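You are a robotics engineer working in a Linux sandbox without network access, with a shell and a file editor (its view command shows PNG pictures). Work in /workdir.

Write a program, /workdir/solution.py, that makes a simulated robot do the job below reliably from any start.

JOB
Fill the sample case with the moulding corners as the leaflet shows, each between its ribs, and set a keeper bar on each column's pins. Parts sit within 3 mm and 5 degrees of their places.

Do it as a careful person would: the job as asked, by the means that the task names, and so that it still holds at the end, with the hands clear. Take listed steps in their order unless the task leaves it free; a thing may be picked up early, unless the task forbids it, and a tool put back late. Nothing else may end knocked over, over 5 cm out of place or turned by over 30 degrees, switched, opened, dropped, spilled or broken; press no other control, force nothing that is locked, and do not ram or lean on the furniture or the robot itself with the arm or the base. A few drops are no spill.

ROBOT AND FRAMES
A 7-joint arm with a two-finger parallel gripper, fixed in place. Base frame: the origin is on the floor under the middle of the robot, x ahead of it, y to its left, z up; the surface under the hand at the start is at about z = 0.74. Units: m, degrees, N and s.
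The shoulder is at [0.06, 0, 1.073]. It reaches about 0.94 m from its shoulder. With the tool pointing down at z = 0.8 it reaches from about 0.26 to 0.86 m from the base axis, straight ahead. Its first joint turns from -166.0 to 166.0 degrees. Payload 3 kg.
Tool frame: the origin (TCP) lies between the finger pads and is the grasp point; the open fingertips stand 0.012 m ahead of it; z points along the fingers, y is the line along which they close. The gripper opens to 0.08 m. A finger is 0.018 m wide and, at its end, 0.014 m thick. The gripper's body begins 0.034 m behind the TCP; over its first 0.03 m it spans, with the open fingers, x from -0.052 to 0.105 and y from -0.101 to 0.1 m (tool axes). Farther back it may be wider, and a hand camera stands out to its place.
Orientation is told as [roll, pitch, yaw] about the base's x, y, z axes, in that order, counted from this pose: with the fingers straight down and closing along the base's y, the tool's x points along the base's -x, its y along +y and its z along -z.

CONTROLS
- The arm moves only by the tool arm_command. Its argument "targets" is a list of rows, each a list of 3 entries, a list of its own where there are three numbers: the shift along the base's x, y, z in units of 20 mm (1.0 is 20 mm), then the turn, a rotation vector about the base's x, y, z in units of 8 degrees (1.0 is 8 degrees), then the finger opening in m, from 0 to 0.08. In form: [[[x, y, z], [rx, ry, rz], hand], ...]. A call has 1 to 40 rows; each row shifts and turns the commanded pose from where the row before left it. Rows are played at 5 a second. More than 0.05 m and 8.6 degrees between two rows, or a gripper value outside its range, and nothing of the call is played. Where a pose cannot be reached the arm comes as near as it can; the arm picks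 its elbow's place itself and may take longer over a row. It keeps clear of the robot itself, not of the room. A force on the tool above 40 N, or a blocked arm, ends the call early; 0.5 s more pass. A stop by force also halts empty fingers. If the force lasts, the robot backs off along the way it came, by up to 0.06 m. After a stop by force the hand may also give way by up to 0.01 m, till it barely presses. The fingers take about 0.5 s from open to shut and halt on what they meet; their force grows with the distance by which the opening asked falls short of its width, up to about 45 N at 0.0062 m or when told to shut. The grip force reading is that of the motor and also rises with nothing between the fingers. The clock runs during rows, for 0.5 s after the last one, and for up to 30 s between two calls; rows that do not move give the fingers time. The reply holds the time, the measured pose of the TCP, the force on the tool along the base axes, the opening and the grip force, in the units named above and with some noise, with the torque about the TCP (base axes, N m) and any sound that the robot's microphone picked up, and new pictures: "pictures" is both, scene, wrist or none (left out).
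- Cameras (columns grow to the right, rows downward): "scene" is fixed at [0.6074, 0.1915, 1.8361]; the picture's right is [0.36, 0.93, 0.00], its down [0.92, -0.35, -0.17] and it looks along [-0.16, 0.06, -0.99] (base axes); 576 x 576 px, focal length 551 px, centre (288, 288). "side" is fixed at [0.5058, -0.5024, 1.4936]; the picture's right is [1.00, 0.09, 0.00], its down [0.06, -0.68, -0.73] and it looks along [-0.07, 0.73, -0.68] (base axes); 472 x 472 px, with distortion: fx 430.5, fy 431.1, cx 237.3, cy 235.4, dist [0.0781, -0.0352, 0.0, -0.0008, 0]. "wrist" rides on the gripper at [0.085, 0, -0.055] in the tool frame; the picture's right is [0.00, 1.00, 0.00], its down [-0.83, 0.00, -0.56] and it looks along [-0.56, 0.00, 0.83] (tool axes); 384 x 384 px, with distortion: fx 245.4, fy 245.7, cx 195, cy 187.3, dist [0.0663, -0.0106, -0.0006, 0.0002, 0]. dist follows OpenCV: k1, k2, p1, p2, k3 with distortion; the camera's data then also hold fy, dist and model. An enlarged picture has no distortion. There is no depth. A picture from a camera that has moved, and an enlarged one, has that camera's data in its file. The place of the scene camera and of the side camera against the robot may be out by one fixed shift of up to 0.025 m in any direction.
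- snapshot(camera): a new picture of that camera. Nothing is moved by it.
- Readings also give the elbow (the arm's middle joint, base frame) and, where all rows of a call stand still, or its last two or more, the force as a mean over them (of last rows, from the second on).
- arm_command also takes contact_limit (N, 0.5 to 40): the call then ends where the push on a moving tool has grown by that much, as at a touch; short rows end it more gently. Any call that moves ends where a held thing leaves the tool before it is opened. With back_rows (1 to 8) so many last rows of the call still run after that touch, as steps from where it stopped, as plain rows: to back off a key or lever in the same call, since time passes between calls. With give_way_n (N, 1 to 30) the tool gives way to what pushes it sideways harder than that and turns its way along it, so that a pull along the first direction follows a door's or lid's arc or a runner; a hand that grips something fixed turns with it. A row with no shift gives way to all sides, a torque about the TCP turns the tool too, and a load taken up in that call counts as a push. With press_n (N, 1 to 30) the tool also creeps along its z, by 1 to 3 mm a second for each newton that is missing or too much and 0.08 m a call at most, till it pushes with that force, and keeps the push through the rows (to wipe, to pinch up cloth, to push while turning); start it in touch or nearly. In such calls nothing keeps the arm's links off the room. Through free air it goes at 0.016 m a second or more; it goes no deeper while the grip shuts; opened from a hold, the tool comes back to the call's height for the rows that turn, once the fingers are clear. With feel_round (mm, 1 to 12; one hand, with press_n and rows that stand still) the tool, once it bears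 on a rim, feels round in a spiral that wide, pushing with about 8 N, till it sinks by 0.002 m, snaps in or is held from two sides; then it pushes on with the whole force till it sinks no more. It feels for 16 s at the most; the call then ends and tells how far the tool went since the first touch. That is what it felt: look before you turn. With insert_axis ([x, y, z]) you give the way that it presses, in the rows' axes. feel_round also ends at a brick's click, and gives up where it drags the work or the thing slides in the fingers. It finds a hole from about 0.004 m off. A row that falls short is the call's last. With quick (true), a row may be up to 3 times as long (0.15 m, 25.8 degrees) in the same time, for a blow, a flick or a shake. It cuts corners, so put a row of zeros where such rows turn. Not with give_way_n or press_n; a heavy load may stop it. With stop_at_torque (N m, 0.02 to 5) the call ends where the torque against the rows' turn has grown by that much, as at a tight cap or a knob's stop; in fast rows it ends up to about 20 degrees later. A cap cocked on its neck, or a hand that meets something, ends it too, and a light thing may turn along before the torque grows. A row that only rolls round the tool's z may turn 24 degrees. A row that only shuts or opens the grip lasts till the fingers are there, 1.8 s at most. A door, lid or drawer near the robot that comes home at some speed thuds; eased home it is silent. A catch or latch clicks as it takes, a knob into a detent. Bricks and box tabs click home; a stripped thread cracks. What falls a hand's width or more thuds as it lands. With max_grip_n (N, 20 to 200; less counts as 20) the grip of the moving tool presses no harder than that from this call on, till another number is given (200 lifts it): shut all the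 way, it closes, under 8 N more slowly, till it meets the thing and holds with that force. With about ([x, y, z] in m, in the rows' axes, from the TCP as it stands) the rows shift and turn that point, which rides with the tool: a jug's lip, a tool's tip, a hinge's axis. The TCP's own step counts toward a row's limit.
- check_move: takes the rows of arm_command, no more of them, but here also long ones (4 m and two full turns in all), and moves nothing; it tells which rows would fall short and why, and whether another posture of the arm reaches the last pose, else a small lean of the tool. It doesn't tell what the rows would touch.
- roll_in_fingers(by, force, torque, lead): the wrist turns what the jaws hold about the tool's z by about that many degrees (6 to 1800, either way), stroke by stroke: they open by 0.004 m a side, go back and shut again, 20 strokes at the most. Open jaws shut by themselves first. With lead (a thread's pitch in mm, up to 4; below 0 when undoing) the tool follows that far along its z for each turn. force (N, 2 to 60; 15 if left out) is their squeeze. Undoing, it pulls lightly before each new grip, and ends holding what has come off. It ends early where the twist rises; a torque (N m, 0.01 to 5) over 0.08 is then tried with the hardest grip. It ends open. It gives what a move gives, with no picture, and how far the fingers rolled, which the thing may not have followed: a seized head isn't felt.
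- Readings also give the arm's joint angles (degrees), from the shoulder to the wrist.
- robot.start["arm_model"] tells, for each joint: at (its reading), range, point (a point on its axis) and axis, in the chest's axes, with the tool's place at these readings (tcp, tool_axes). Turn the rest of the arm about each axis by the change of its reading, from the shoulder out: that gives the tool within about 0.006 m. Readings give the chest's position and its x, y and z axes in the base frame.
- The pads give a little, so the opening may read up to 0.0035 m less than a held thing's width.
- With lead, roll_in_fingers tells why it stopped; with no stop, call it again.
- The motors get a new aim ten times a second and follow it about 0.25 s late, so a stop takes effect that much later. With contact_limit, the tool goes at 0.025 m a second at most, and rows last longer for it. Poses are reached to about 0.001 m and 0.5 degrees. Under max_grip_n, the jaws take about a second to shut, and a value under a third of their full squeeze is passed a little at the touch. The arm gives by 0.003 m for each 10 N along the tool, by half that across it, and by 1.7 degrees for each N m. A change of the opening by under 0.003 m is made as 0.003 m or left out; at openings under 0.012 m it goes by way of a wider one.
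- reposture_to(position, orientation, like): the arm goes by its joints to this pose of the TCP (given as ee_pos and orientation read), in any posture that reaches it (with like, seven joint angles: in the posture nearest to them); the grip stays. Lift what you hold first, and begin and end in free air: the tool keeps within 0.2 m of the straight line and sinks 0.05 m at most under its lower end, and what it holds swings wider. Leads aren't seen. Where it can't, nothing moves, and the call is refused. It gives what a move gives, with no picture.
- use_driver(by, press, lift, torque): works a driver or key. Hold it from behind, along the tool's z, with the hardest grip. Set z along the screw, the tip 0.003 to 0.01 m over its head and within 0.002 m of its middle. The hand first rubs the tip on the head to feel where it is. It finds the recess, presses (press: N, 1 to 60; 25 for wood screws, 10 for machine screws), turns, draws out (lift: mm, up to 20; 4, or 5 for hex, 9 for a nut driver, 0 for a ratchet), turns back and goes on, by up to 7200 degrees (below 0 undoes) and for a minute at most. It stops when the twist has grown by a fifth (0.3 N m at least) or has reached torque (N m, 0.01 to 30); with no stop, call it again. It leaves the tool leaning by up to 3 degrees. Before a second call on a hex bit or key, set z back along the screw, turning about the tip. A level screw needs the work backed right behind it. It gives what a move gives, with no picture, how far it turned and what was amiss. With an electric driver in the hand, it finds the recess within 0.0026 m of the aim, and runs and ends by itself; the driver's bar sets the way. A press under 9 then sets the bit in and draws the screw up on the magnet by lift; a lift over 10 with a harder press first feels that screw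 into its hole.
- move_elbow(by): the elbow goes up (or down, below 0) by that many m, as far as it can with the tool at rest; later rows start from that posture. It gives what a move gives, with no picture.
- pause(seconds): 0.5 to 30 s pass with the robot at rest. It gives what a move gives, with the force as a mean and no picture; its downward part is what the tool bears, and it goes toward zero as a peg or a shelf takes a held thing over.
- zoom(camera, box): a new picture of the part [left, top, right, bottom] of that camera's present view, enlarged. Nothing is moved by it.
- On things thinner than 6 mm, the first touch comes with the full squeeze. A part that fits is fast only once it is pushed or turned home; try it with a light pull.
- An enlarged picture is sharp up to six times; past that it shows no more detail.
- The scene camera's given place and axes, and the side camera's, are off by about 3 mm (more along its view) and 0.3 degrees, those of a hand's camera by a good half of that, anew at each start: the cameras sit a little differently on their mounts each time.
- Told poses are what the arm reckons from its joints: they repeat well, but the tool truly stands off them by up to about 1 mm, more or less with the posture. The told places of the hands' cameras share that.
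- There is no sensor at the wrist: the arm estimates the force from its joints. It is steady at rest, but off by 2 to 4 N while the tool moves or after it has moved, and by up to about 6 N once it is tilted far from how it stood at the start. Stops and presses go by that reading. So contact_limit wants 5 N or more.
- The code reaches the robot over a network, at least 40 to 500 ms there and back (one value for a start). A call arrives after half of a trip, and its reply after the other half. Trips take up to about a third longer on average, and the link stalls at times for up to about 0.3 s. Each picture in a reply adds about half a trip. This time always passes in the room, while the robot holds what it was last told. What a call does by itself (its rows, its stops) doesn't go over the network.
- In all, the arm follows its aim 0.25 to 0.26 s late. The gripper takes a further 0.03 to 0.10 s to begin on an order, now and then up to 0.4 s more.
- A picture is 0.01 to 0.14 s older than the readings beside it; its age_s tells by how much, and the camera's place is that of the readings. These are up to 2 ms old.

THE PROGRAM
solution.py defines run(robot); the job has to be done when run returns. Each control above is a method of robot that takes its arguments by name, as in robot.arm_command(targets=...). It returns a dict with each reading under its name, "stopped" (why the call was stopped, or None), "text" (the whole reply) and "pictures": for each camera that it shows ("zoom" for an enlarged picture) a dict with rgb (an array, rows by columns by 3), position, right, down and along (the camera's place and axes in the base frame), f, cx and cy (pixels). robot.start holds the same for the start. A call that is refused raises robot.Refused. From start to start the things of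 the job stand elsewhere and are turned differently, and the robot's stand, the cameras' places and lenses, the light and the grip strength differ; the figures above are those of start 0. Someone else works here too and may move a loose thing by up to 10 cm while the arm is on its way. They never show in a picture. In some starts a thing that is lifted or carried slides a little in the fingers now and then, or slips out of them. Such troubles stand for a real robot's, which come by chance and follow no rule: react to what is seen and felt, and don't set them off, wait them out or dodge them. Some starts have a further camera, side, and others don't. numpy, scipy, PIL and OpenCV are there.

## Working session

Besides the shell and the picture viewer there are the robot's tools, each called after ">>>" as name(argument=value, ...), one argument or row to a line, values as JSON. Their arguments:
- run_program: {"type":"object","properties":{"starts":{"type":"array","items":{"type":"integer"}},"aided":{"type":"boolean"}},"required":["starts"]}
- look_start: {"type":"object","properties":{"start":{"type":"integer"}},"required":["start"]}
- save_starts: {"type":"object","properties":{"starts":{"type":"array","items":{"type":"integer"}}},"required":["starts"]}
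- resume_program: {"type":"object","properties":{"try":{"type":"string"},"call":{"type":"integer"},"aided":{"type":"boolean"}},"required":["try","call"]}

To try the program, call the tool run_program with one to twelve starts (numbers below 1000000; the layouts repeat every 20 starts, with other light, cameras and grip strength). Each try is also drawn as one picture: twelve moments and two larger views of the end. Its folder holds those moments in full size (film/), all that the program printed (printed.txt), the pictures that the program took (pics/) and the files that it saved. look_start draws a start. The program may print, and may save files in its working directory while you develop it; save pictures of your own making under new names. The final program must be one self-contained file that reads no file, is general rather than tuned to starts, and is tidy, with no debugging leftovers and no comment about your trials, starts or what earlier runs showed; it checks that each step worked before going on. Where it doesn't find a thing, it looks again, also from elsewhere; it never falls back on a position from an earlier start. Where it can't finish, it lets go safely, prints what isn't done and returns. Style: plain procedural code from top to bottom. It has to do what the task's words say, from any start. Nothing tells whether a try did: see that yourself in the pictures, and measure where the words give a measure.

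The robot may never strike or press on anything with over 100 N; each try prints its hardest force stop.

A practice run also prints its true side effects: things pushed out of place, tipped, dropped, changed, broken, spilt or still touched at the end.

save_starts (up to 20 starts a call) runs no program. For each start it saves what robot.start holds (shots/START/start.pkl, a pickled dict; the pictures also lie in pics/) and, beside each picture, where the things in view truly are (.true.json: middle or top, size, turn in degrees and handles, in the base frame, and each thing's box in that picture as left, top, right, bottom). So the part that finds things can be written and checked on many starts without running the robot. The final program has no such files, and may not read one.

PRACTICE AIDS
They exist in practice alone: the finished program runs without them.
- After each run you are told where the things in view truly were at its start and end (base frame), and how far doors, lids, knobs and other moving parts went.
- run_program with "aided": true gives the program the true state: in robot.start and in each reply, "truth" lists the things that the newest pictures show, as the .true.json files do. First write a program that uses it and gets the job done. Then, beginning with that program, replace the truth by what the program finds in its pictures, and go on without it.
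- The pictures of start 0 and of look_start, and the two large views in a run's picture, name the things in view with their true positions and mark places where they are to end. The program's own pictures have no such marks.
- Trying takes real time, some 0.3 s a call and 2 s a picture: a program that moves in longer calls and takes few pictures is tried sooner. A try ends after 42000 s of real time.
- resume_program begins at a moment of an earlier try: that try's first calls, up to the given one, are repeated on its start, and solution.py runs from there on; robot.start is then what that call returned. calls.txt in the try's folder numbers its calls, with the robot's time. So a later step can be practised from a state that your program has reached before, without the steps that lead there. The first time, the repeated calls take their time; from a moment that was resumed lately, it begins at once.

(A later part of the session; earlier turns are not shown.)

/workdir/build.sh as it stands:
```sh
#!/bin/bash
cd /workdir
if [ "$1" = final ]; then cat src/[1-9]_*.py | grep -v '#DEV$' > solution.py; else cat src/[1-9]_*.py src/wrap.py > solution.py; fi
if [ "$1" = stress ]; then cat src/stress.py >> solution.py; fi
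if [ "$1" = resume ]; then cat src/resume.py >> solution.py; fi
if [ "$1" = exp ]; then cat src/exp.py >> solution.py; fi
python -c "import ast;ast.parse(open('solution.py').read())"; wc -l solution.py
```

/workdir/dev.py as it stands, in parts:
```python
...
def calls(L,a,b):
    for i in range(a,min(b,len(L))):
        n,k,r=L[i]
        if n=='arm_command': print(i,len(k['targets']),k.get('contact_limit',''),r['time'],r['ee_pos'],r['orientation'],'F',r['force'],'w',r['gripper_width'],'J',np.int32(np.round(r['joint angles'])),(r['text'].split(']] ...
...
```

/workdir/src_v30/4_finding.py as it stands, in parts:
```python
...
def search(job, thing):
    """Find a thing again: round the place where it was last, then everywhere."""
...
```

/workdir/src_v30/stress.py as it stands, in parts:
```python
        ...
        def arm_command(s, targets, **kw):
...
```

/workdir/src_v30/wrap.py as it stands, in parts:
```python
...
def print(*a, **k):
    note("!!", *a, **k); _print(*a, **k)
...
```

View /workdir/v/a.png

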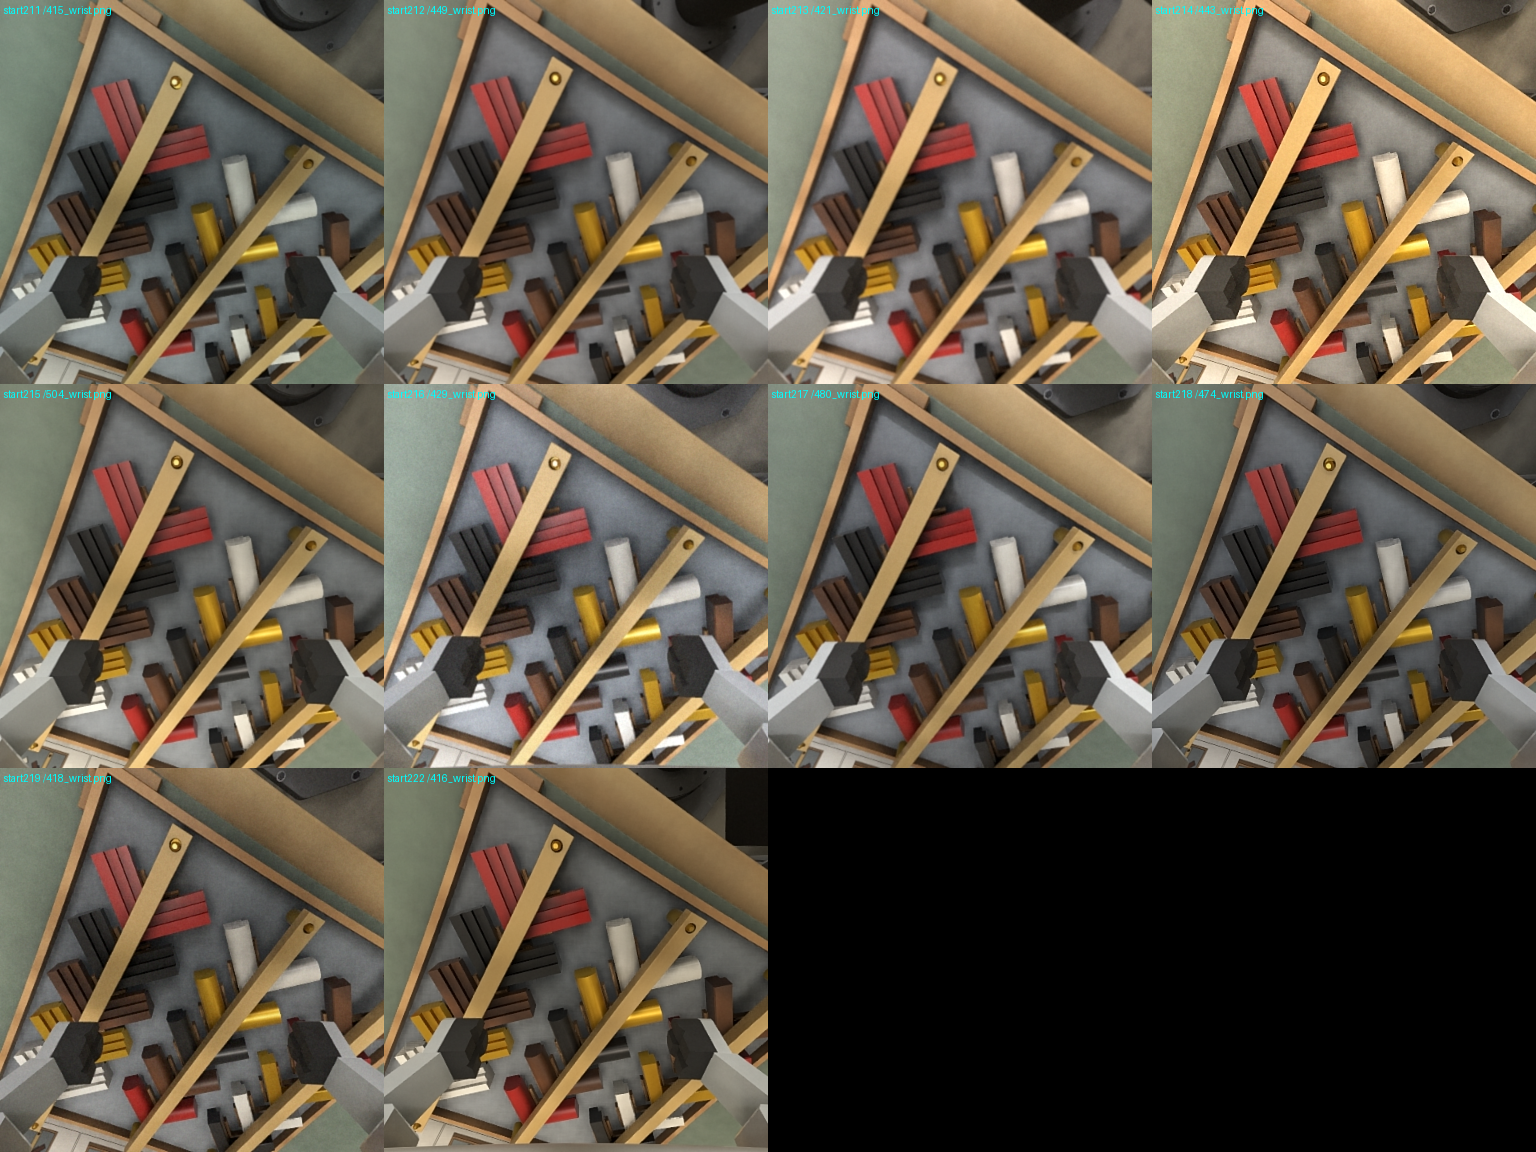

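View /workdir/v/b.png

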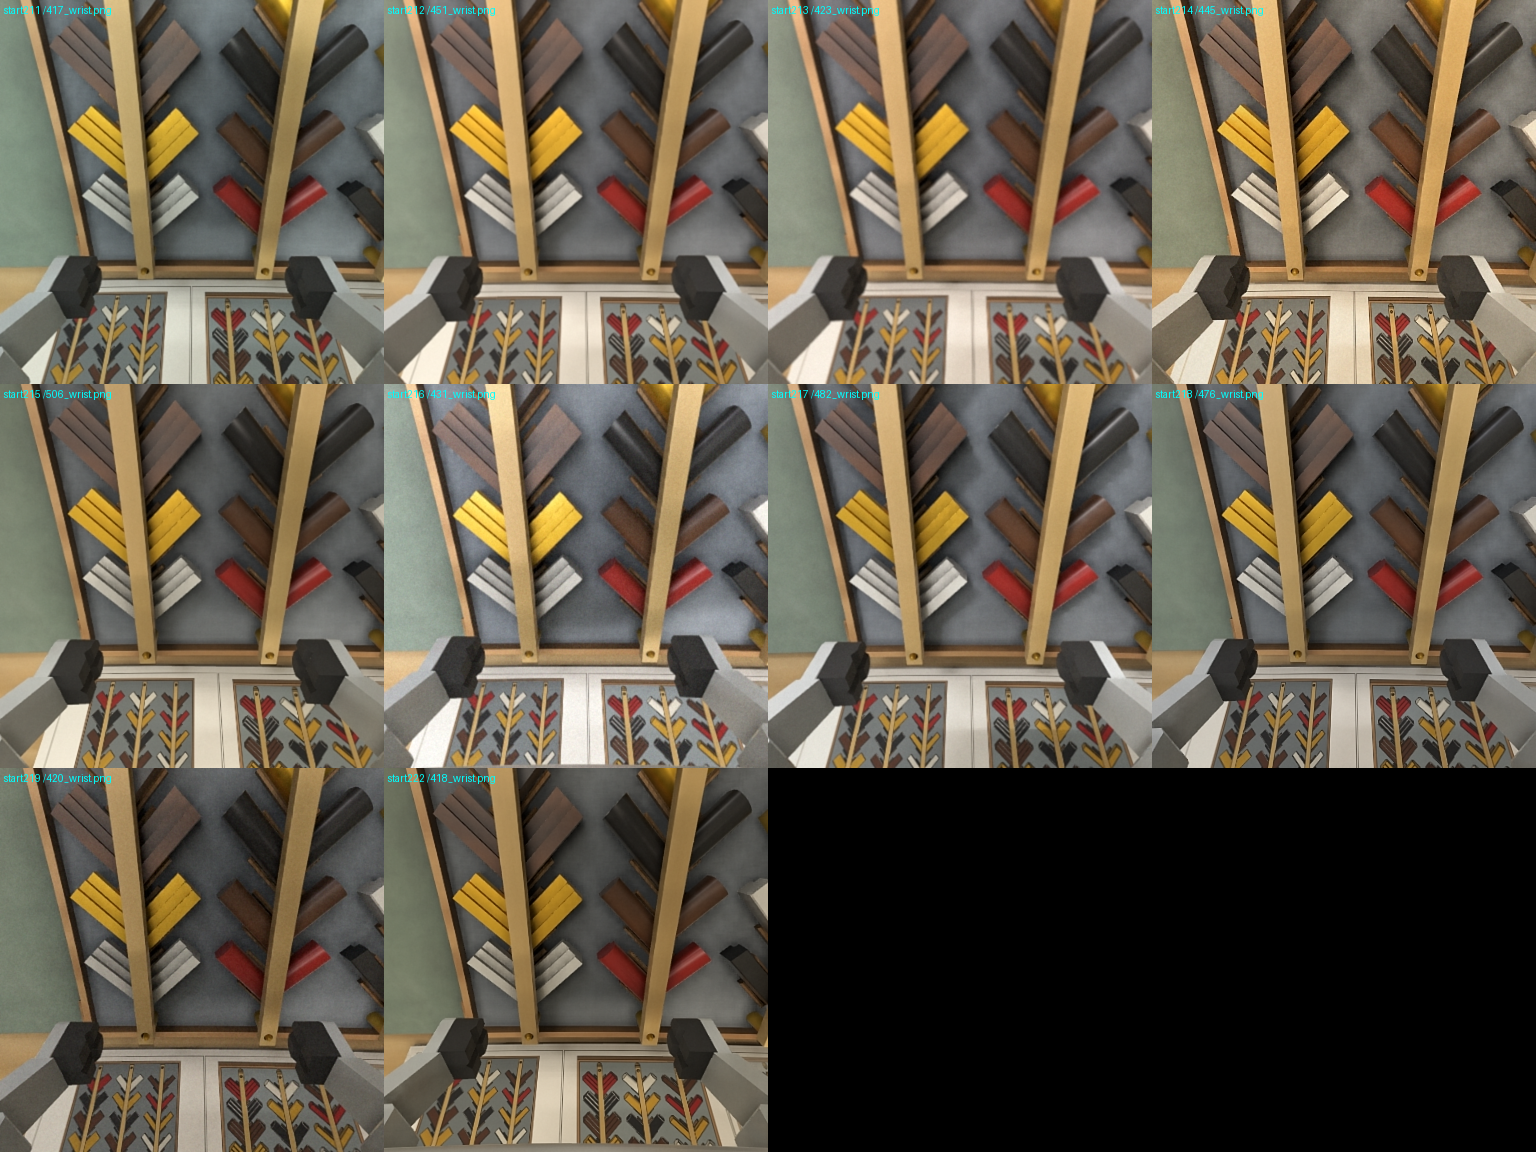

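```bash
cd /workdir && cat src/wrap.py; grep -n "#DEV" src/3_motion.py; python - <<'E'
import re
def load(d):
    r=[l.split() for l in open(f'runs/{d}/calls.txt')]
    t=[float(x[1]) for x in r]
    return [(int(x[0]),round(b-a,1),x[3][:3]) for x,a,b in zip(r,[0]+t,t)]
c=load('030_start213')
line=''
for n,d,k in c:
    line+= f'[{n}]| ' if k=='sna' else f'{d}{"R" if k=="rep" else ""} '
print(line)
E
```

```text
def note(*a, **k):
    print(*a, **k)
_run = run
np.set_printoptions(suppress=True)
_dev, _print = open("dev.txt", "w"), print
def note(*a, **k):
    _print(*a, **k, file=_dev, flush=True)
def print(*a, **k):
    note("!!", *a, **k); _print(*a, **k)
class _Tap:
    def __init__(s, robot):
        s._r = robot; s.start = robot.start; s.Refused = robot.Refused; s.log = [("start", {}, dict(robot.start))]
    def __getattr__(s, name):
        def call(**kw):
            try: r = getattr(s._r, name)(**kw)
            except s._r.Refused as e:
                s.log.append((name, kw, str(e))); note("!! REFUSED", name, e); raise
            s.log.append((name, kw, {k: v for k, v in r.items() if k != "pictures"}))
            if r.get("stopped") and not ("as much as was asked" in r["stopped"] and kw.get("contact_limit") == 7): note("!! #", len(s.log) - 1, r["stopped"])
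            for line in r["text"].splitlines():
                if "sound" in line or "heard" in line: note("!! #", len(s.log) - 1, line)
            return r
        return call
def run(robot):
    import pickle, gzip
    tap = _Tap(robot)
    try: _run(tap)
    finally:
        with gzip.open("log.pkl.gz", "wb", compresslevel=1) as f: pickle.dump(tap.log, f)
83:        note("!! unwound", job.joints)  #DEV
3.1 [2]| 3.2 [4]| 2.7 [6]| 2.6 [8]| 3.4 [10]| 6.0 [12]| 0.4 3.2 [15]| 1.8 [17]| 1.7 [19]| 4.3 [21]| 1.7 [23]| 1.7 [25]| 11.9 [27]| 3.5 2.3 1.1 2.2 [32]| 2.9 [34]| 8.8 [36]| 2.0 1.1 3.1 1.1 1.9 [42]| 6.7 [44]| 3.3 [46]| 3.1 [48]| 8.2 [50]| 3.6 2.5 1.1 1.1 2.2 [56]| 7.0 [58]| 15.1 [60]| 2.0 1.1 3.0 1.3 1.9 [66]| 2.3 [68]| 3.5 2.4 1.1 2.2 [73]| 3.7 [75]| 5.9 [77]| 2.3 1.1 2.9 1.1 1.9 [83]| 3.5 [85]| 3.6 2.5 1.1 2.2 [90]| 2.8 [92]| 14.1 [94]| 2.3 1.1 2.9 1.1 1.9 [100]| 3.2 [102]| 3.5 2.6 1.1 1.1 2.2 [108]| 8.9 [110]| 7.6 [112]| 2.3 1.1 2.9 1.4 1.9 [118]| 6.7 [120]| 3.5 2.4 1.1 2.2 [125]| 11.1 [127]| 13.0 [129]| 2.0 1.1 2.9 1.5 1.9 [135]| 3.3 [137]| 3.6 2.3 1.1 2.1 [142]| 8.5 [144]| 9.9 [146]| 2.3 1.1 2.9 1.2 1.9 [152]| 2.1 4.9 2.7R 5.0 [157]| 3.6 2.5 1.1 1.1 2.4 [163]| 3.2 [165]| 10.9 [167]| 2.4 1.1 3.0 1.4 1.9 [173]| 3.5 [175]| 3.5 2.5 1.1 2.2 [180]| 7.0 [182]| 9.9 [184]| 2.1 1.2 3.0 1.1 1.9 [190]| 6.6 [192]| 3.5 2.5 1.2 2.2 [197]| 8.7 [199]| 9.9 [201]| 2.3 1.2 1.1 2.9 1.4 1.9 [208]| 3.7 [210]| 3.5 2.6 1.1 2.2 [215]| 7.4 [217]| 14.7 [219]| 2.9 1.1 3.0 1.1 1.9 [225]| 3.1 [227]| 3.5 2.6 1.1 2.1 [232]| 7.1 [234]| 7.7 [236]| 2.4 1.1 3.0 1.3 1.9 [242]| 3.3 [244]| 3.6 2.3 1.1 1.2 2.1 [250]| 7.0 [252]| 14.4 [254]| 2.9 1.1 3.0 1.1 1.9 [260]| 6.8 [262]| 3.6 2.3 1.1 2.2 [267]| 7.5 [269]| 14.4 [271]| 2.6 1.1 1.1 2.9 1.9 1.9 [278]| 2.1 4.9 2.8R 5.1 [283]| 3.6 2.3 1.1 1.1 2.2 [289]|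 7.7 [291]| 6.5 [293]| 3.0 1.1 1.1 2.6 1.1 1.9 [300]| 4.6 [302]| 2.1 [304]| 1.9 [306]| 2.1 [308]| 2.9 1.9 2.4R 3.6 [313]| 3.7 2.3 1.2 2.2 [318]| 10.2 [320]| 6.5 [322]| 1.9 1.1 4.8 1.2 1.7 [328]| 4.2 [330]| 3.5 2.6 1.1 2.2 [335]| 9.8 [337]| 10.5 [339]| 1.8 1.1 4.5 1.1 1.7 [345]| 3.8 [347]| 3.7 2.5 1.1 1.1 2.2 [353]| 11.4 [355]| 6.5 [357]| 1.8 1.1 4.7 1.5 1.7 [363]| 2.1 [365]| 2.1 [367]| 1.8 [369]| 2.0 [371]| 3.2 [373]| 2.1 [375]| 1.6 [377]| 2.1 [379]| 4.5 
```

```bash
cd /workdir && cat > solution.py <<'E'
def run(robot):
    print(robot.start.get("stopped"), robot.start.get("text", "")[:700])
E
```

```text
(no output)
```

>>> resume_program(
  try="030_start213",
  call=26,
)

```text
start 213: the program ran to its end; ended at 51 s after 0 calls; force stops 0; side effects: none; picture: runs/031_start213/film.png
truly, at the start (base frame, m): flat black corner sample middle [0.4, 0.223, 0.76], turned -90.0 degrees; flat white corner sample middle [0.318, -0.223, 0.76], turned 90.0 degrees; flat gold corner sample middle [0.48, 0.223, 0.76], turned -90.0 degrees; flat red corner sample middle [0.4, -0.223, 0.76], turned -90.0 degrees; flat brown corner sample middle [0.56, 0.328, 0.76], turned -90.0 degrees; keeper bar middle [0.437, 0.412, 0.757], turned -90.0 degrees; round red corner sample middle [0.479, -0.328, 0.76], turned 90.0 degrees; round brown corner sample middle [0.319, 0.223, 0.76], turned -90.0 degrees; round black corner sample middle [0.559, -0.223, 0.76], turned -90.0 degrees; round gold corner sample middle [0.399, 0.328, 0.76], turned -90.0 degrees; round white corner sample middle [0.319, -0.328, 0.76], turned 90.0 degrees; keeper bar middle [0.437, -0.398, 0.757], turned -90.0 degrees; stepped white corner sample middle [0.477, 0.328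, 0.76], turned -90.0 degrees; stepped gold corner sample middle [0.397, -0.328, 0.76], turned -90.0 degrees; stepped brown corner sample middle [0.557, 0.223, 0.76], turned -90.0 degrees; stepped black corner sample middle [0.321, 0.328, 0.76], turned 90.0 degrees
truly, at the end (base frame, m): flat black corner sample middle [0.4, 0.223, 0.76], turned -90.0 degrees; flat white corner sample middle [0.318, -0.223, 0.76], turned 90.0 degrees; flat gold corner sample middle [0.48, 0.223, 0.76], turned -90.0 degrees; flat red corner sample middle [0.4, -0.223, 0.76], turned -90.0 degrees; flat brown corner sample middle [0.56, 0.328, 0.76], turned -90.0 degrees; keeper bar middle [0.437, 0.412, 0.757], turned -90.0 degrees; round red corner sample middle [0.479, -0.328, 0.76], turned 90.0 degrees; round brown corner sample middle [0.319, 0.223, 0.76], turned -90.0 degrees; round black corner sample middle [0.559, -0.223, 0.76], turned -90.0 degrees; round gold corner sample middle [0.399, 0.328, 0.76], turned -90.0 degrees; round white corner sample middle [0.319, -0.328, 0.76], turned 90.0 degrees; keeper bar middle [0.437, -0.398, 0.757], turned -90.0 degrees; stepped white corner sample middle [0.477, 0.328, 0.76], turned -90.0 degrees; stepped gold corner sample middle [0.397, -0.328, 0.76], turned -90.0 degrees; stepped brown corner sample middle [0.557, 0.223, 0.76], turned -90.0 degrees; stepped black corner sample middle [0.321, 0.328, 0.76], turned 90.0 degrees
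None time: 50.5
ee_pos: [0.3905, 0.2481, 0.8428]
orientation: [-0.3, -0.9, 135.7]
force: [0.7, 1.4, 0.5]
moment: [-0.19, 0.08, -0.04]
gripper_width: 0.0326
grip_force: 0.1
joint angles: [28.1, 5.5, 8.4, 153.9, 0.2, 20.6, -99.4]
elbow: [0.153, 0.063, 1.3799]
joints allow a turn about the tool's z of: [220.0, -110.0]
chest position: [-0.0, 0.0001, 1.073]
chest axes: [[1.0, 0.0001, 0.0], [-0.0001, 1.0, 0.0], [0.0, 0.0, 1.0]]
```

```bash
cd /workdir && ./build.sh
```

```text
1219 solution.py
```

>>> run_program(
  starts=[213],
  aided=true,
)

```text
start 213: the program ran to its end; ended at 876 s after 373 calls; force stops 1, the hardest at 40 N; side effects: none; picture: runs/032_start213/film.png
truly, at the start (base frame, m): flat black corner sample middle [0.4, 0.223, 0.76], turned -90.0 degrees; flat white corner sample middle [0.318, -0.223, 0.76], turned 90.0 degrees; flat gold corner sample middle [0.48, 0.223, 0.76], turned -90.0 degrees; flat red corner sample middle [0.4, -0.223, 0.76], turned -90.0 degrees; flat brown corner sample middle [0.56, 0.328, 0.76], turned -90.0 degrees; keeper bar middle [0.437, 0.412, 0.757], turned -90.0 degrees; round red corner sample middle [0.479, -0.328, 0.76], turned 90.0 degrees; round brown corner sample middle [0.319, 0.223, 0.76], turned -90.0 degrees; round black corner sample middle [0.559, -0.223, 0.76], turned -90.0 degrees; round gold corner sample middle [0.399, 0.328, 0.76], turned -90.0 degrees; round white corner sample middle [0.319, -0.328, 0.76], turned 90.0 degrees; keeper bar middle [0.437, -0.398, 0.757], turned -90.0 degrees; stepped white corner sample middle [0.477, 0.328, 0.76], turned -90.0 degrees; stepped gold corner sample middle [0.397, -0.328, 0.76], turned -90.0 degrees; stepped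 brown corner sample middle [0.557, 0.223, 0.76], turned -90.0 degrees; stepped black corner sample middle [0.321, 0.328, 0.76], turned 90.0 degrees
truly, at the end (base frame, m): flat black corner sample middle [0.534, 0.099, 0.77], turned -90.0 degrees; flat white corner sample middle [0.486, 0.1, 0.77], turned -90.0 degrees; flat gold corner sample middle [0.438, 0.1, 0.77], turned -90.0 degrees; flat red corner sample middle [0.39, 0.1, 0.77], turned -90.0 degrees; flat brown corner sample middle [0.341, 0.1, 0.77], turned -90.0 degrees; keeper bar middle [0.436, 0.099, 0.785], turned -90.0 degrees; round red corner sample middle [0.533, 0.0, 0.77], turned -89.0 degrees; round brown corner sample middle [0.484, -0.001, 0.77], turned -90.0 degrees; round black corner sample middle [0.437, 0.0, 0.77], turned -90.0 degrees; round gold corner sample middle [0.388, 0.0, 0.77], turned -90.0 degrees; round white corner sample middle [0.34, 0.0, 0.77], turned -90.0 degrees; keeper bar middle [0.437, 0.0, 0.785], turned -90.0 degrees; stepped white corner sample middle [0.532, -0.1, 0.77], turned -91.0 degrees; stepped gold corner sample middle [0.483, -0.1, 0.77], turned -90.0 degrees; stepped brown corner sample middle [0.435, -0.101, 0.77], turned -90.0 degrees; stepped black corner sample middle [0.388, -0.101, 0.77], turned -90.0 degrees
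Done: the 15 corners and the 3 keeper bars are in place.
```

```bash
cd /workdir && cp solution_v30.py solution.py; grep -n -B4 -A3 '!! #' runs/032_start213/dev.txt | cut -c1-400
```

```text
118-keeper bar for the round column [   0.1 -398.1   -9.4] yaw 0.0 tilt 1.0 share 0.81 m 0.84 d 1.1 grip [-73.   0.  16.] 0.0 10.0 0.024
119-   w 11.8 h 17 held m 0.85 [ 0.7 -0.3  0.3] [ 0.  -0.  -0.2]
120-   w 11.8 h 17 held m 0.87 [ 0.5 -0.4  0.6] [ 0.  -0.2 -0.3]
121-   w 11.8 h 39 held m 0.67 [ 0.5 -0.5  0.8] [ 0.  -0.4 -0.3]
122:   case m 0.50 [ 0.1 -0.3 -0.2] [-0.  0.  0.] steer 0.8!! # 335 stopped in row 19: the force on the tool passed its limit at 40 N (the readings are from after the stop); the commanded pose is now the measured one
123- down [-0.1  0.3  0.7] [0.2 0.1 0.2]
124-   check keeper bar for the round column m 0.72 off 0.4 [ 0.1 -0.  -0.1] [-0.   0.   0.1]
125-keeper bar for the stepped column [  -0.3 -436.2  -10.4] yaw 0.0 tilt 0.5 share 0.82 m 0.82 d 1.4 grip [-73.   0.  15.] 0.0 5.0 0.031
```

```bash
cd /workdir && python - <<'E'
import pickle,gzip,re,glob,numpy as np
L=pickle.load(gzip.open('runs/032_start213/log.pkl.gz'))
for i in list(range(316,320))+list(range(333,338))+list(range(351,356)):
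    n,kw,r=L[i]
    if n=='arm_command': print(i,len(kw['targets']),kw.get('contact_limit'),r['ee_pos'],r['orientation'],r['force'],r['moment'],r['stopped'])
print()
for f in sorted(glob.glob('runs/02[0-9]*/log.pkl.gz'))+['runs/032_start213/log.pkl.gz']:
    L=pickle.load(gzip.open(f))
    out=[]
    for i,(n,kw,r) in enumerate(L):
        if n=='arm_command' and kw.get('contact_limit')==7 and isinstance(r,dict):
            s=r['stopped'] or ''
            m=re.search(r'row (\d+)',s); N=re.search(r'([0-9.]+) N',s)
            out.append(f"{'B' if r['gripper_width']<0.0123 else ''}{m.group(1) if m else '-'}/{len(kw['targets'])}:{r['force'][2]:.0f}{'('+N.group(1)+')' if N else ''}")
    print(f[5:18],' '.join(out))
print({re.sub(r'\d+','#',r['stopped']) for n,kw,r in L if isinstance(r,dict) and r.get('stopped')})
E
```

```text
316 1 None [0.3638, 0.0999, 0.7972] [-0.2, 4.7, 0.0] [0.2, 1.4, 0.7] [-0.12, -0.05, 0.05] None
317 5 None [0.3637, 0.0999, 0.8424] [-0.2, 4.7, 0.0] [0.2, 1.2, -0.8] [-0.11, -0.05, 0.01] None
319 16 None [0.3651, -0.3985, 0.8428] [-0.9, 10.4, -0.2] [-0.5, 0.7, -0.5] [-0.16, -0.13, 0.0] None
333 2 8 [0.3654, 0.0009, 0.8137] [-0.3, 10.1, -0.2] [-0.8, 1.2, -1.2] [-0.22, -0.1, 0.0] None
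334 2 8 [0.3645, 0.0005, 0.8139] [-0.3, 10.1, -0.2] [-0.8, 0.6, -0.6] [-0.13, -0.07, 0.02] None
335 20 7 [0.3648, 0.0003, 0.7976] [0.1, 10.5, -0.1] [-0.5, 1.1, -0.7] [-0.19, -0.13, -0.04] stopped in row 19: the force on the tool passed its limit at 40 N (the readings are from after the stop); the commanded pose is now the measured one
336 1 None [0.3648, 0.0003, 0.7976] [0.2, 10.5, -0.1] [-0.7, 0.5, -0.3] [-0.15, -0.11, -0.04] None
337 5 None [0.3649, 0.0001, 0.8423] [0.1, 10.5, -0.1] [-0.9, 0.0, -0.7] [0.01, -0.21, -0.07] None
351 2 8 [0.3641, -0.0991, 0.8129] [0.0, 5.0, -0.2] [-1.0, 0.6, -0.6] [-0.19, -0.18, 0.06] None
352 2 8 [0.3639, -0.1, 0.8128] [0.0, 5.1, 0.2] [-0.4, 0.6, -0.8] [-0.14, -0.07, 0.05] None
353 20 7 [0.3646, -0.1001, 0.7952] [0.0, 4.9, 0.3] [-0.7, 1.0, 3.7] [-0.17, -0.13, 0.03] None
354 1 None [0.3644, -0.0997, 0.7939] [0.0, 4.9, 0.3] [-0.6, 1.0, -1.0] [-0.18, -0.08, 0.03] None
355 5 None [0.3635, -0.0997, 0.8418] [0.0, 4.9, 0.3] [-0.9, 1.6, -0.2] [-0.28, -0.12, -0.01] None

021_start100/ 
021_start119/ 
022_start40/l -/11:6 11/11:2 10/11:2 11/12:0 9/11:2 10/12:1 11/11:1 11/11:1 10/11:2 10/11:1 -/11:6 10/11:1 10/11:-0 11/11:2 11/11:3 B20/20:1 B20/20:2 B20/20:3
022_start41/l -/11:6 -/11:3 9/11:1 10/11:2 11/11:0 -/12:3 -/11:5 10/11:2 11/11:0 11/11:1 -/11:6 11/11:2 -/11:4 -/11:4 11/11:2 B20/20:1 B20/20:2 B-/20:4
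022_start46/l 10/11:2 -/11:7 11/11:1 11/11:1 11/11:2 -/11:7 -/11:4 11/11:2 12/12:2 10/11:0 -/11:5 -/11:6 11/11:3 11/11:2 10/11:13 B20/20:2 B20/20:4 B20/20:4
022_start51/l 11/11:1 10/11:1 10/11:1 9/11:1 12/12:1 11/11:2 11/11:1 10/11:2 11/11:2 11/12:1 -/11:3 11/11:1 11/11:1 11/11:0 10/11:0 B-/20:3 B-/20:4 B-/21:5
022_start53/l -/11:6 10/11:2 11/11:1 12/12:1 11/12:1 -/11:7 12/12:-0 11/11:-1 11/11:1 12/12:2 -/11:4 10/11:3 10/11:1 11/11:1 12/12:-2 B20/20:-0 B-/20:6 B-/20:3
022_start54/l -/11:5 -/11:5 9/11:2 10/11:1 11/11:2 11/11:2 -/11:3 11/11:2 -/11:5 11/11:2 -/11:4 -/11:4 -/11:4 -/11:4 10/11:3 B-/21:4 B-/20:3 B-/20:3
025_start13/l B13/16:3 B12/17:1 B13/17:-1 B13/17:0 B-/16:0 B13/17:-0
026_start2/lo 16/17:2 21/22:-1 11/11:2 20/21:4 -/11:7
027_start22/l 9/12:3 9/11:3 9/11:3 8/11:3 14/15:2 11/11:3 11/11:2 10/11:2 10/11:2 10/11:4 12/12:4 -/11:6 -/11:7 10/11:3 11/11:3 11/11:5 -/11:8 11/11:3 11/11:2 21/21:4 -/21:8 10/11:4 10/11:5 11/11:3 B20/20:3 B-/20:5 B19/20:3
027_start37/l -/11:3 -/11:3 11/11:2 9/11:2 11/12:2 -/11:4 10/11:-0 -/11:2 11/11:2 -/11:5 -/11:2 -/11:3 11/11:1 10/11:-1 22/22:2 21/21:3 -/11:4 10/11:1 11/11:2 B-/20:4 B-/20:2 B16/16:2 B-/20:2
028_start37/l 
029_start37/l 
032_start213/ -/11:3 10/11:0 11/11:-1 10/11:1 10/11:3 11/11:-0 10/11:2 -/11:3 11/11:1 11/11:2 12/12:1 11/11:0 11/11:-0 11/11:-0 11/11:-0 B20/20:1 B19/20:-1(40) B-/20:4
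{"stopped in row #: the force on the tool changed by as much as was asked; the commanded pose now lies on the row's line, as far along as the tool got", 'stopped in row #: the force on the tool passed its limit at # N (the readings are from after the stop); the commanded pose is now the measured one'}
```

```bash
cd /workdir && python - <<'E'
import pickle,gzip,numpy as np
L=pickle.load(gzip.open('runs/032_start213/log.pkl.gz'))
rows=L[335][1]['targets']; print(rows[0],len(rows)); print(L[335][2]['text'])
open('solution.py','w').write(f'''
import numpy as np
ROWS={rows!r}
def run(robot):
    p0=np.array(robot.start["ee_pos"])
    for k in (1,1,1,1,2,2,2,2,1,1,4,4,4,1,1):
        rows=[[[v/k for v in r[0]],[v/k for v in r[1]],0.0] for r in ROWS[:-1]]
        rows=(ROWS[:12]+[r for r in rows[12:] for _ in range(k)]+ROWS[-1:])
        r=robot.arm_command(targets=rows,contact_limit=7)
        print(k,len(rows),r["ee_pos"],r["force"],(r["stopped"] or "")[:75])
        for _ in range(2):
            d=(p0-r["ee_pos"])/0.02/4
            r=robot.arm_command(targets=[[d.tolist(),[0,0,0],0.0]]*4+[[[0,0,0],[0,0,0],0.0]])
''')
E
```

```text
[[0.0004937105141961107, -0.00034805202898432867, -0.0492442667686388], [0.0007950662595546152, 0.0009051788508054676, -0.0004123324138065041], 0.0] 20
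time: 804.8
ee_pos: [0.3648, 0.0003, 0.7976]
orientation: [0.1, 10.5, -0.1]
force: [-0.5, 1.1, -0.7]
moment: [-0.19, -0.13, -0.04]
gripper_width: 0.0118
grip_force: 34.7
joint angles: [-3.5, 4.7, 3.3, 165.3, -0.4, 20.5, 0.3]
elbow: [0.1681, -0.0021, 1.3808]
joints allow a turn about the tool's z of: [120.0, -210.0]
chest position: [-0.0, 0.0001, 1.073]
chest axes: [[1.0, 0.0, 0.0], [0.0, 1.0, 0.0], [0.0, 0.0, 1.0]]
stops so far: 1, the hardest at 40 N
stopped in row 19: the force on the tool passed its limit at 40 N (the readings are from after the stop); the commanded pose is now the measured one
```

>>> resume_program(
  try="032_start213",
  call=334,
)

```text
start 213: the program crashed; ended at 885 s after 31 calls; force stops 1, the hardest at 40 N; side effects: cs bar2 is still touched; picture: runs/033_start213/film.png
truly, at the start (base frame, m): flat black corner sample middle [0.4, 0.223, 0.76], turned -90.0 degrees; flat white corner sample middle [0.318, -0.223, 0.76], turned 90.0 degrees; flat gold corner sample middle [0.48, 0.223, 0.76], turned -90.0 degrees; flat red corner sample middle [0.4, -0.223, 0.76], turned -90.0 degrees; flat brown corner sample middle [0.56, 0.328, 0.76], turned -90.0 degrees; keeper bar middle [0.437, 0.412, 0.757], turned -90.0 degrees; round red corner sample middle [0.479, -0.328, 0.76], turned 90.0 degrees; round brown corner sample middle [0.319, 0.223, 0.76], turned -90.0 degrees; round black corner sample middle [0.559, -0.223, 0.76], turned -90.0 degrees; round gold corner sample middle [0.399, 0.328, 0.76], turned -90.0 degrees; round white corner sample middle [0.319, -0.328, 0.76], turned 90.0 degrees; keeper bar middle [0.437, -0.398, 0.757], turned -90.0 degrees; stepped white corner sample middle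 [0.477, 0.328, 0.76], turned -90.0 degrees; stepped gold corner sample middle [0.397, -0.328, 0.76], turned -90.0 degrees; stepped brown corner sample middle [0.557, 0.223, 0.76], turned -90.0 degrees; stepped black corner sample middle [0.321, 0.328, 0.76], turned 90.0 degrees
truly, at the end (base frame, m): flat black corner sample middle [0.534, 0.1, 0.77], turned -90.0 degrees; flat white corner sample middle [0.486, 0.1, 0.77], turned -90.0 degrees; flat gold corner sample middle [0.438, 0.1, 0.77], turned -90.0 degrees; flat red corner sample middle [0.39, 0.1, 0.77], turned -90.0 degrees; flat brown corner sample middle [0.341, 0.1, 0.77], turned -90.0 degrees; keeper bar middle [0.436, 0.099, 0.785], turned -90.0 degrees; round red corner sample middle [0.533, 0.0, 0.77], turned -89.0 degrees; round brown corner sample middle [0.484, -0.001, 0.77], turned -90.0 degrees; round black corner sample middle [0.437, 0.0, 0.77], turned -90.0 degrees; round gold corner sample middle [0.388, 0.0, 0.77], turned -90.0 degrees; round white corner sample middle [0.34, 0.0, 0.77], turned -90.0 degrees; keeper bar middle [0.437, 0.001, 0.801], turned -90.0 degrees; stepped white corner sample middle [0.532, -0.1, 0.77], turned -91.0 degrees; stepped gold corner sample middle [0.483, -0.1, 0.77], turned -90.0 degrees; stepped brown corner sample middle [0.435, -0.101, 0.77], turned -90.0 degrees; stepped black corner sample middle [0.388, -0.101, 0.77], turned -90.0 degrees
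1 20 [0.3646, 0.0001, 0.7977] [-0.5, 1.1, -0.7] stopped in row 19: the force on the tool passed its limit at 40 N (the read
1 20 [0.3643, 0.001, 0.7975] [0.3, 1.0, -0.6] stopped in row 18: the force on the tool changed by as much as was asked; t
1 20 [0.3647, 0.0006, 0.7975] [0.1, 0.7, 0.8] stopped in row 19: the force on the tool changed by as much as was asked; t
1 20 [0.3641, 0.0006, 0.7974] [-0.2, 0.3, 0.4] stopped in row 19: the force on the tool changed by as much as was asked; t
2 27 [0.3651, -0.0, 0.7975] [-1.3, 0.4, -0.1] stopped in row 25: the force on the tool changed by as much as was asked; t
2 27 [0.3646, 0.0004, 0.7976] [-2.7, 1.3, 7.0] stopped in row 25: the force on the tool changed by as much as was asked; t
2 27 [0.3646, 0.0002, 0.7976] [-0.5, 2.2, 0.2] stopped in row 25: the force on the tool changed by as much as was asked; t
2 27 [0.3644, 0.0001, 0.7976] [-0.5, 0.3, -0.2] stopped in row 24: the force on the tool changed by as much as was asked; t
1 20 [0.3642, -0.0001, 0.7978] [-0.7, 1.9, -0.2] stopped in row 20: the force on the tool changed by as much as was asked; t
1 20 [0.3646, 0.0003, 0.7976] [0.2, 0.7, 2.2] stopped in row 20: the force on the tool changed by as much as was asked; t
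Traceback (most recent call last):
  File "solution.py", line 9, in run
    r=robot.arm_command(targets=rows,contact_limit=7)
Refused: the rows must be a list of 1 to 40 entries
```

```bash
cd /workdir && cat > solution.py <<'E'
import numpy as np
Z=[[0,0,0],[0,0,0],0.0]
def run(robot):
    r=robot.start
    p0=np.array(r["ee_pos"]); p0[2]=0.8020
    for step in (1,0.5):
        for limit in (10,15,22,30):
            out=[]
            for rep in range(5):
                for _ in range(2):
                    d=(p0+(0,0,0.0001*rep)-r["ee_pos"])/0.02/4
                    r=robot.arm_command(targets=[[d.tolist(),[0,0,0],0.0]]*4+[Z],contact_limit=8)
                r=robot.arm_command(targets=[[[0,0,-step/20],[0,0,0],0.0]]*int(6/step)+[Z],contact_limit=limit)
                s=r["stopped"] or ""
                out.append(("T" if "asked" in s else "F" if s else "-")+f"{r['ee_pos'][2]*1000-790:.1f}/{r['force'][2]:.0f}")
            print(step,limit,out)
E
```

```text
(no output)
```

>>> resume_program(
  try="032_start213",
  call=334,
)

```text
start 213: the program ran to its end; ended at 1046 s after 120 calls; force stops 2, the hardest at 40 N; side effects: cs bar2 is still touched; picture: runs/034_start213/film.png
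truly, at the start (base frame, m): flat black corner sample middle [0.4, 0.223, 0.76], turned -90.0 degrees; flat white corner sample middle [0.318, -0.223, 0.76], turned 90.0 degrees; flat gold corner sample middle [0.48, 0.223, 0.76], turned -90.0 degrees; flat red corner sample middle [0.4, -0.223, 0.76], turned -90.0 degrees; flat brown corner sample middle [0.56, 0.328, 0.76], turned -90.0 degrees; keeper bar middle [0.437, 0.412, 0.757], turned -90.0 degrees; round red corner sample middle [0.479, -0.328, 0.76], turned 90.0 degrees; round brown corner sample middle [0.319, 0.223, 0.76], turned -90.0 degrees; round black corner sample middle [0.559, -0.223, 0.76], turned -90.0 degrees; round gold corner sample middle [0.399, 0.328, 0.76], turned -90.0 degrees; round white corner sample middle [0.319, -0.328, 0.76], turned 90.0 degrees; keeper bar middle [0.437, -0.398, 0.757], turned -90.0 degrees; stepped white corner sample middle [0.477, 0.328, 0.76], turned -90.0 degrees; stepped gold corner sample middle [0.397, -0.328, 0.76], turned -90.0 degrees; stepped brown corner sample middle [0.557, 0.223, 0.76], turned -90.0 degrees; stepped black corner sample middle [0.321, 0.328, 0.76], turned 90.0 degrees
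truly, at the end (base frame, m): flat black corner sample middle [0.534, 0.1, 0.77], turned -90.0 degrees; flat white corner sample middle [0.486, 0.1, 0.77], turned -90.0 degrees; flat gold corner sample middle [0.438, 0.1, 0.77], turned -90.0 degrees; flat red corner sample middle [0.39, 0.1, 0.77], turned -90.0 degrees; flat brown corner sample middle [0.341, 0.1, 0.77], turned -90.0 degrees; keeper bar middle [0.436, 0.1, 0.785], turned -90.0 degrees; round red corner sample middle [0.533, 0.0, 0.77], turned -89.0 degrees; round brown corner sample middle [0.484, 0.0, 0.77], turned -90.0 degrees; round black corner sample middle [0.437, 0.0, 0.77], turned -90.0 degrees; round gold corner sample middle [0.387, 0.0, 0.77], turned -90.0 degrees; round white corner sample middle [0.339, 0.0, 0.77], turned -90.0 degrees; keeper bar middle [0.436, 0.001, 0.785], turned -90.0 degrees; stepped white corner sample middle [0.532, -0.1, 0.77], turned -91.0 degrees; stepped gold corner sample middle [0.483, -0.1, 0.77], turned -90.0 degrees; stepped brown corner sample middle [0.435, -0.1, 0.77], turned -90.0 degrees; stepped black corner sample middle [0.388, -0.101, 0.77], turned -90.0 degrees
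1 10 ['-7.4/3', '-7.4/4', '-7.5/3', '-7.4/4', '-7.3/4']
1 15 ['-7.3/6', '-7.5/2', '-7.5/2', '-7.5/2', '-7.5/3']
1 22 ['-7.5/6', '-7.5/6', '-7.6/2', '-7.7/2', '-7.6/4']
1 30 ['-7.5/3', '-7.6/3', '-7.6/5', '-7.5/3', '-7.5/2']
0.5 10 ['-7.4/3', '-7.6/1', '-7.4/3', '-7.7/4', '-7.5/4']
0.5 15 ['-7.5/2', '-7.4/3', '-7.7/-1', '-7.6/-0', '-7.5/3']
0.5 22 ['-7.5/7', '-7.4/7', 'F7.6/-1', '-7.5/3', '-7.4/3']
0.5 30 ['F8.1/-0', '-7.6/4', '-7.4/2', '-7.4/1', '-7.5/2']
```

```bash
cd /workdir && cp solution_v30.py solution.py && python - <<'E'
import pickle,gzip,re,glob,os
nb=nc=0
for f in sorted(glob.glob('runs/*/log.pkl.gz')):
    if os.path.getsize(f)>30e6: print('skip',f); continue
    try: L=pickle.load(gzip.open(f))
    except Exception as e: print(f,e); continue
    for i,(n,kw,r) in enumerate(L):
        if not isinstance(r,dict): continue
        if kw.get('contact_limit')==7:
            if r['gripper_width']<0.0123: nb+=1
            else: nc+=1
        s=r.get('stopped') or ''
        if 'its limit' in s: print(f[5:19],i,len(kw.get('targets',[])),kw.get('contact_limit'),r['ee_pos'],r['gripper_width'],s[:70])
print(nb,nc)
E
```

```text
skip runs/008_start4/log.pkl.gz
skip runs/009_start1/log.pkl.gz
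009_start13/lo 96 9 7 [0.3336, 0.124, 0.7802] 0.0133 stopped in row 8: the force on the tool passed its limit at 46 N (the 
skip runs/009_start14/log.pkl.gz
skip runs/009_start8/log.pkl.gz
011_start13/lo 125 9 7 [0.476, 0.0243, 0.7798] 0.0171 stopped in row 8: the force on the tool passed its limit at 40 N (the 
011_start13/lo 157 9 7 [0.3813, 0.0224, 0.78] 0.0171 stopped in row 8: the force on the tool passed its limit at 40 N (the 
skip runs/011_start2/log.pkl.gz
skip runs/011_start3/log.pkl.gz
011_start5/log 95 9 7 [0.2189, 0.3238, 0.7802] 0.0132 stopped in row 8: the force on the tool passed its limit at 40 N (the 
skip runs/011_start6/log.pkl.gz
skip runs/011_start7/log.pkl.gz
skip runs/011_start9/log.pkl.gz
skip runs/013_start0/log.pkl.gz
skip runs/013_start10/log.pkl.gz
skip runs/013_start11/log.pkl.gz
skip runs/013_start12/log.pkl.gz
skip runs/013_start7/log.pkl.gz
skip runs/015_start24/log.pkl.gz
skip runs/015_start36/log.pkl.gz
skip runs/015_start37/log.pkl.gz
skip runs/022_start40/log.pkl.gz
skip runs/022_start41/log.pkl.gz
skip runs/022_start46/log.pkl.gz
skip runs/022_start51/log.pkl.gz
skip runs/022_start53/log.pkl.gz
skip runs/022_start54/log.pkl.gz
025_start13/lo 29 10 20 [0.4223, 0.2255, 0.7799] 0.0 stopped in row 5: the force on the tool passed its limit at 48 N (the 
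025_start13/lo 62 10 20 [0.4201, -0.2212, 0.7798] 0.0 stopped in row 4: the force on the tool passed its limit at 51 N (the 
025_start13/lo 83 10 20 [0.4152, -0.3307, 0.7809] 0.0 stopped in row 4: the force on the tool passed its limit at 40 N (the 
032_start213/l 335 20 7 [0.3648, 0.0003, 0.7976] 0.0118 stopped in row 19: the force on the tool passed its limit at 40 N (the
19 126
```

```bash
cd /workdir && ./build.sh final && cmp solution.py solution_v30.py && cmp solution.py runs/030_start211/solution.py && echo same
```

```text
1168 solution.py
same
```

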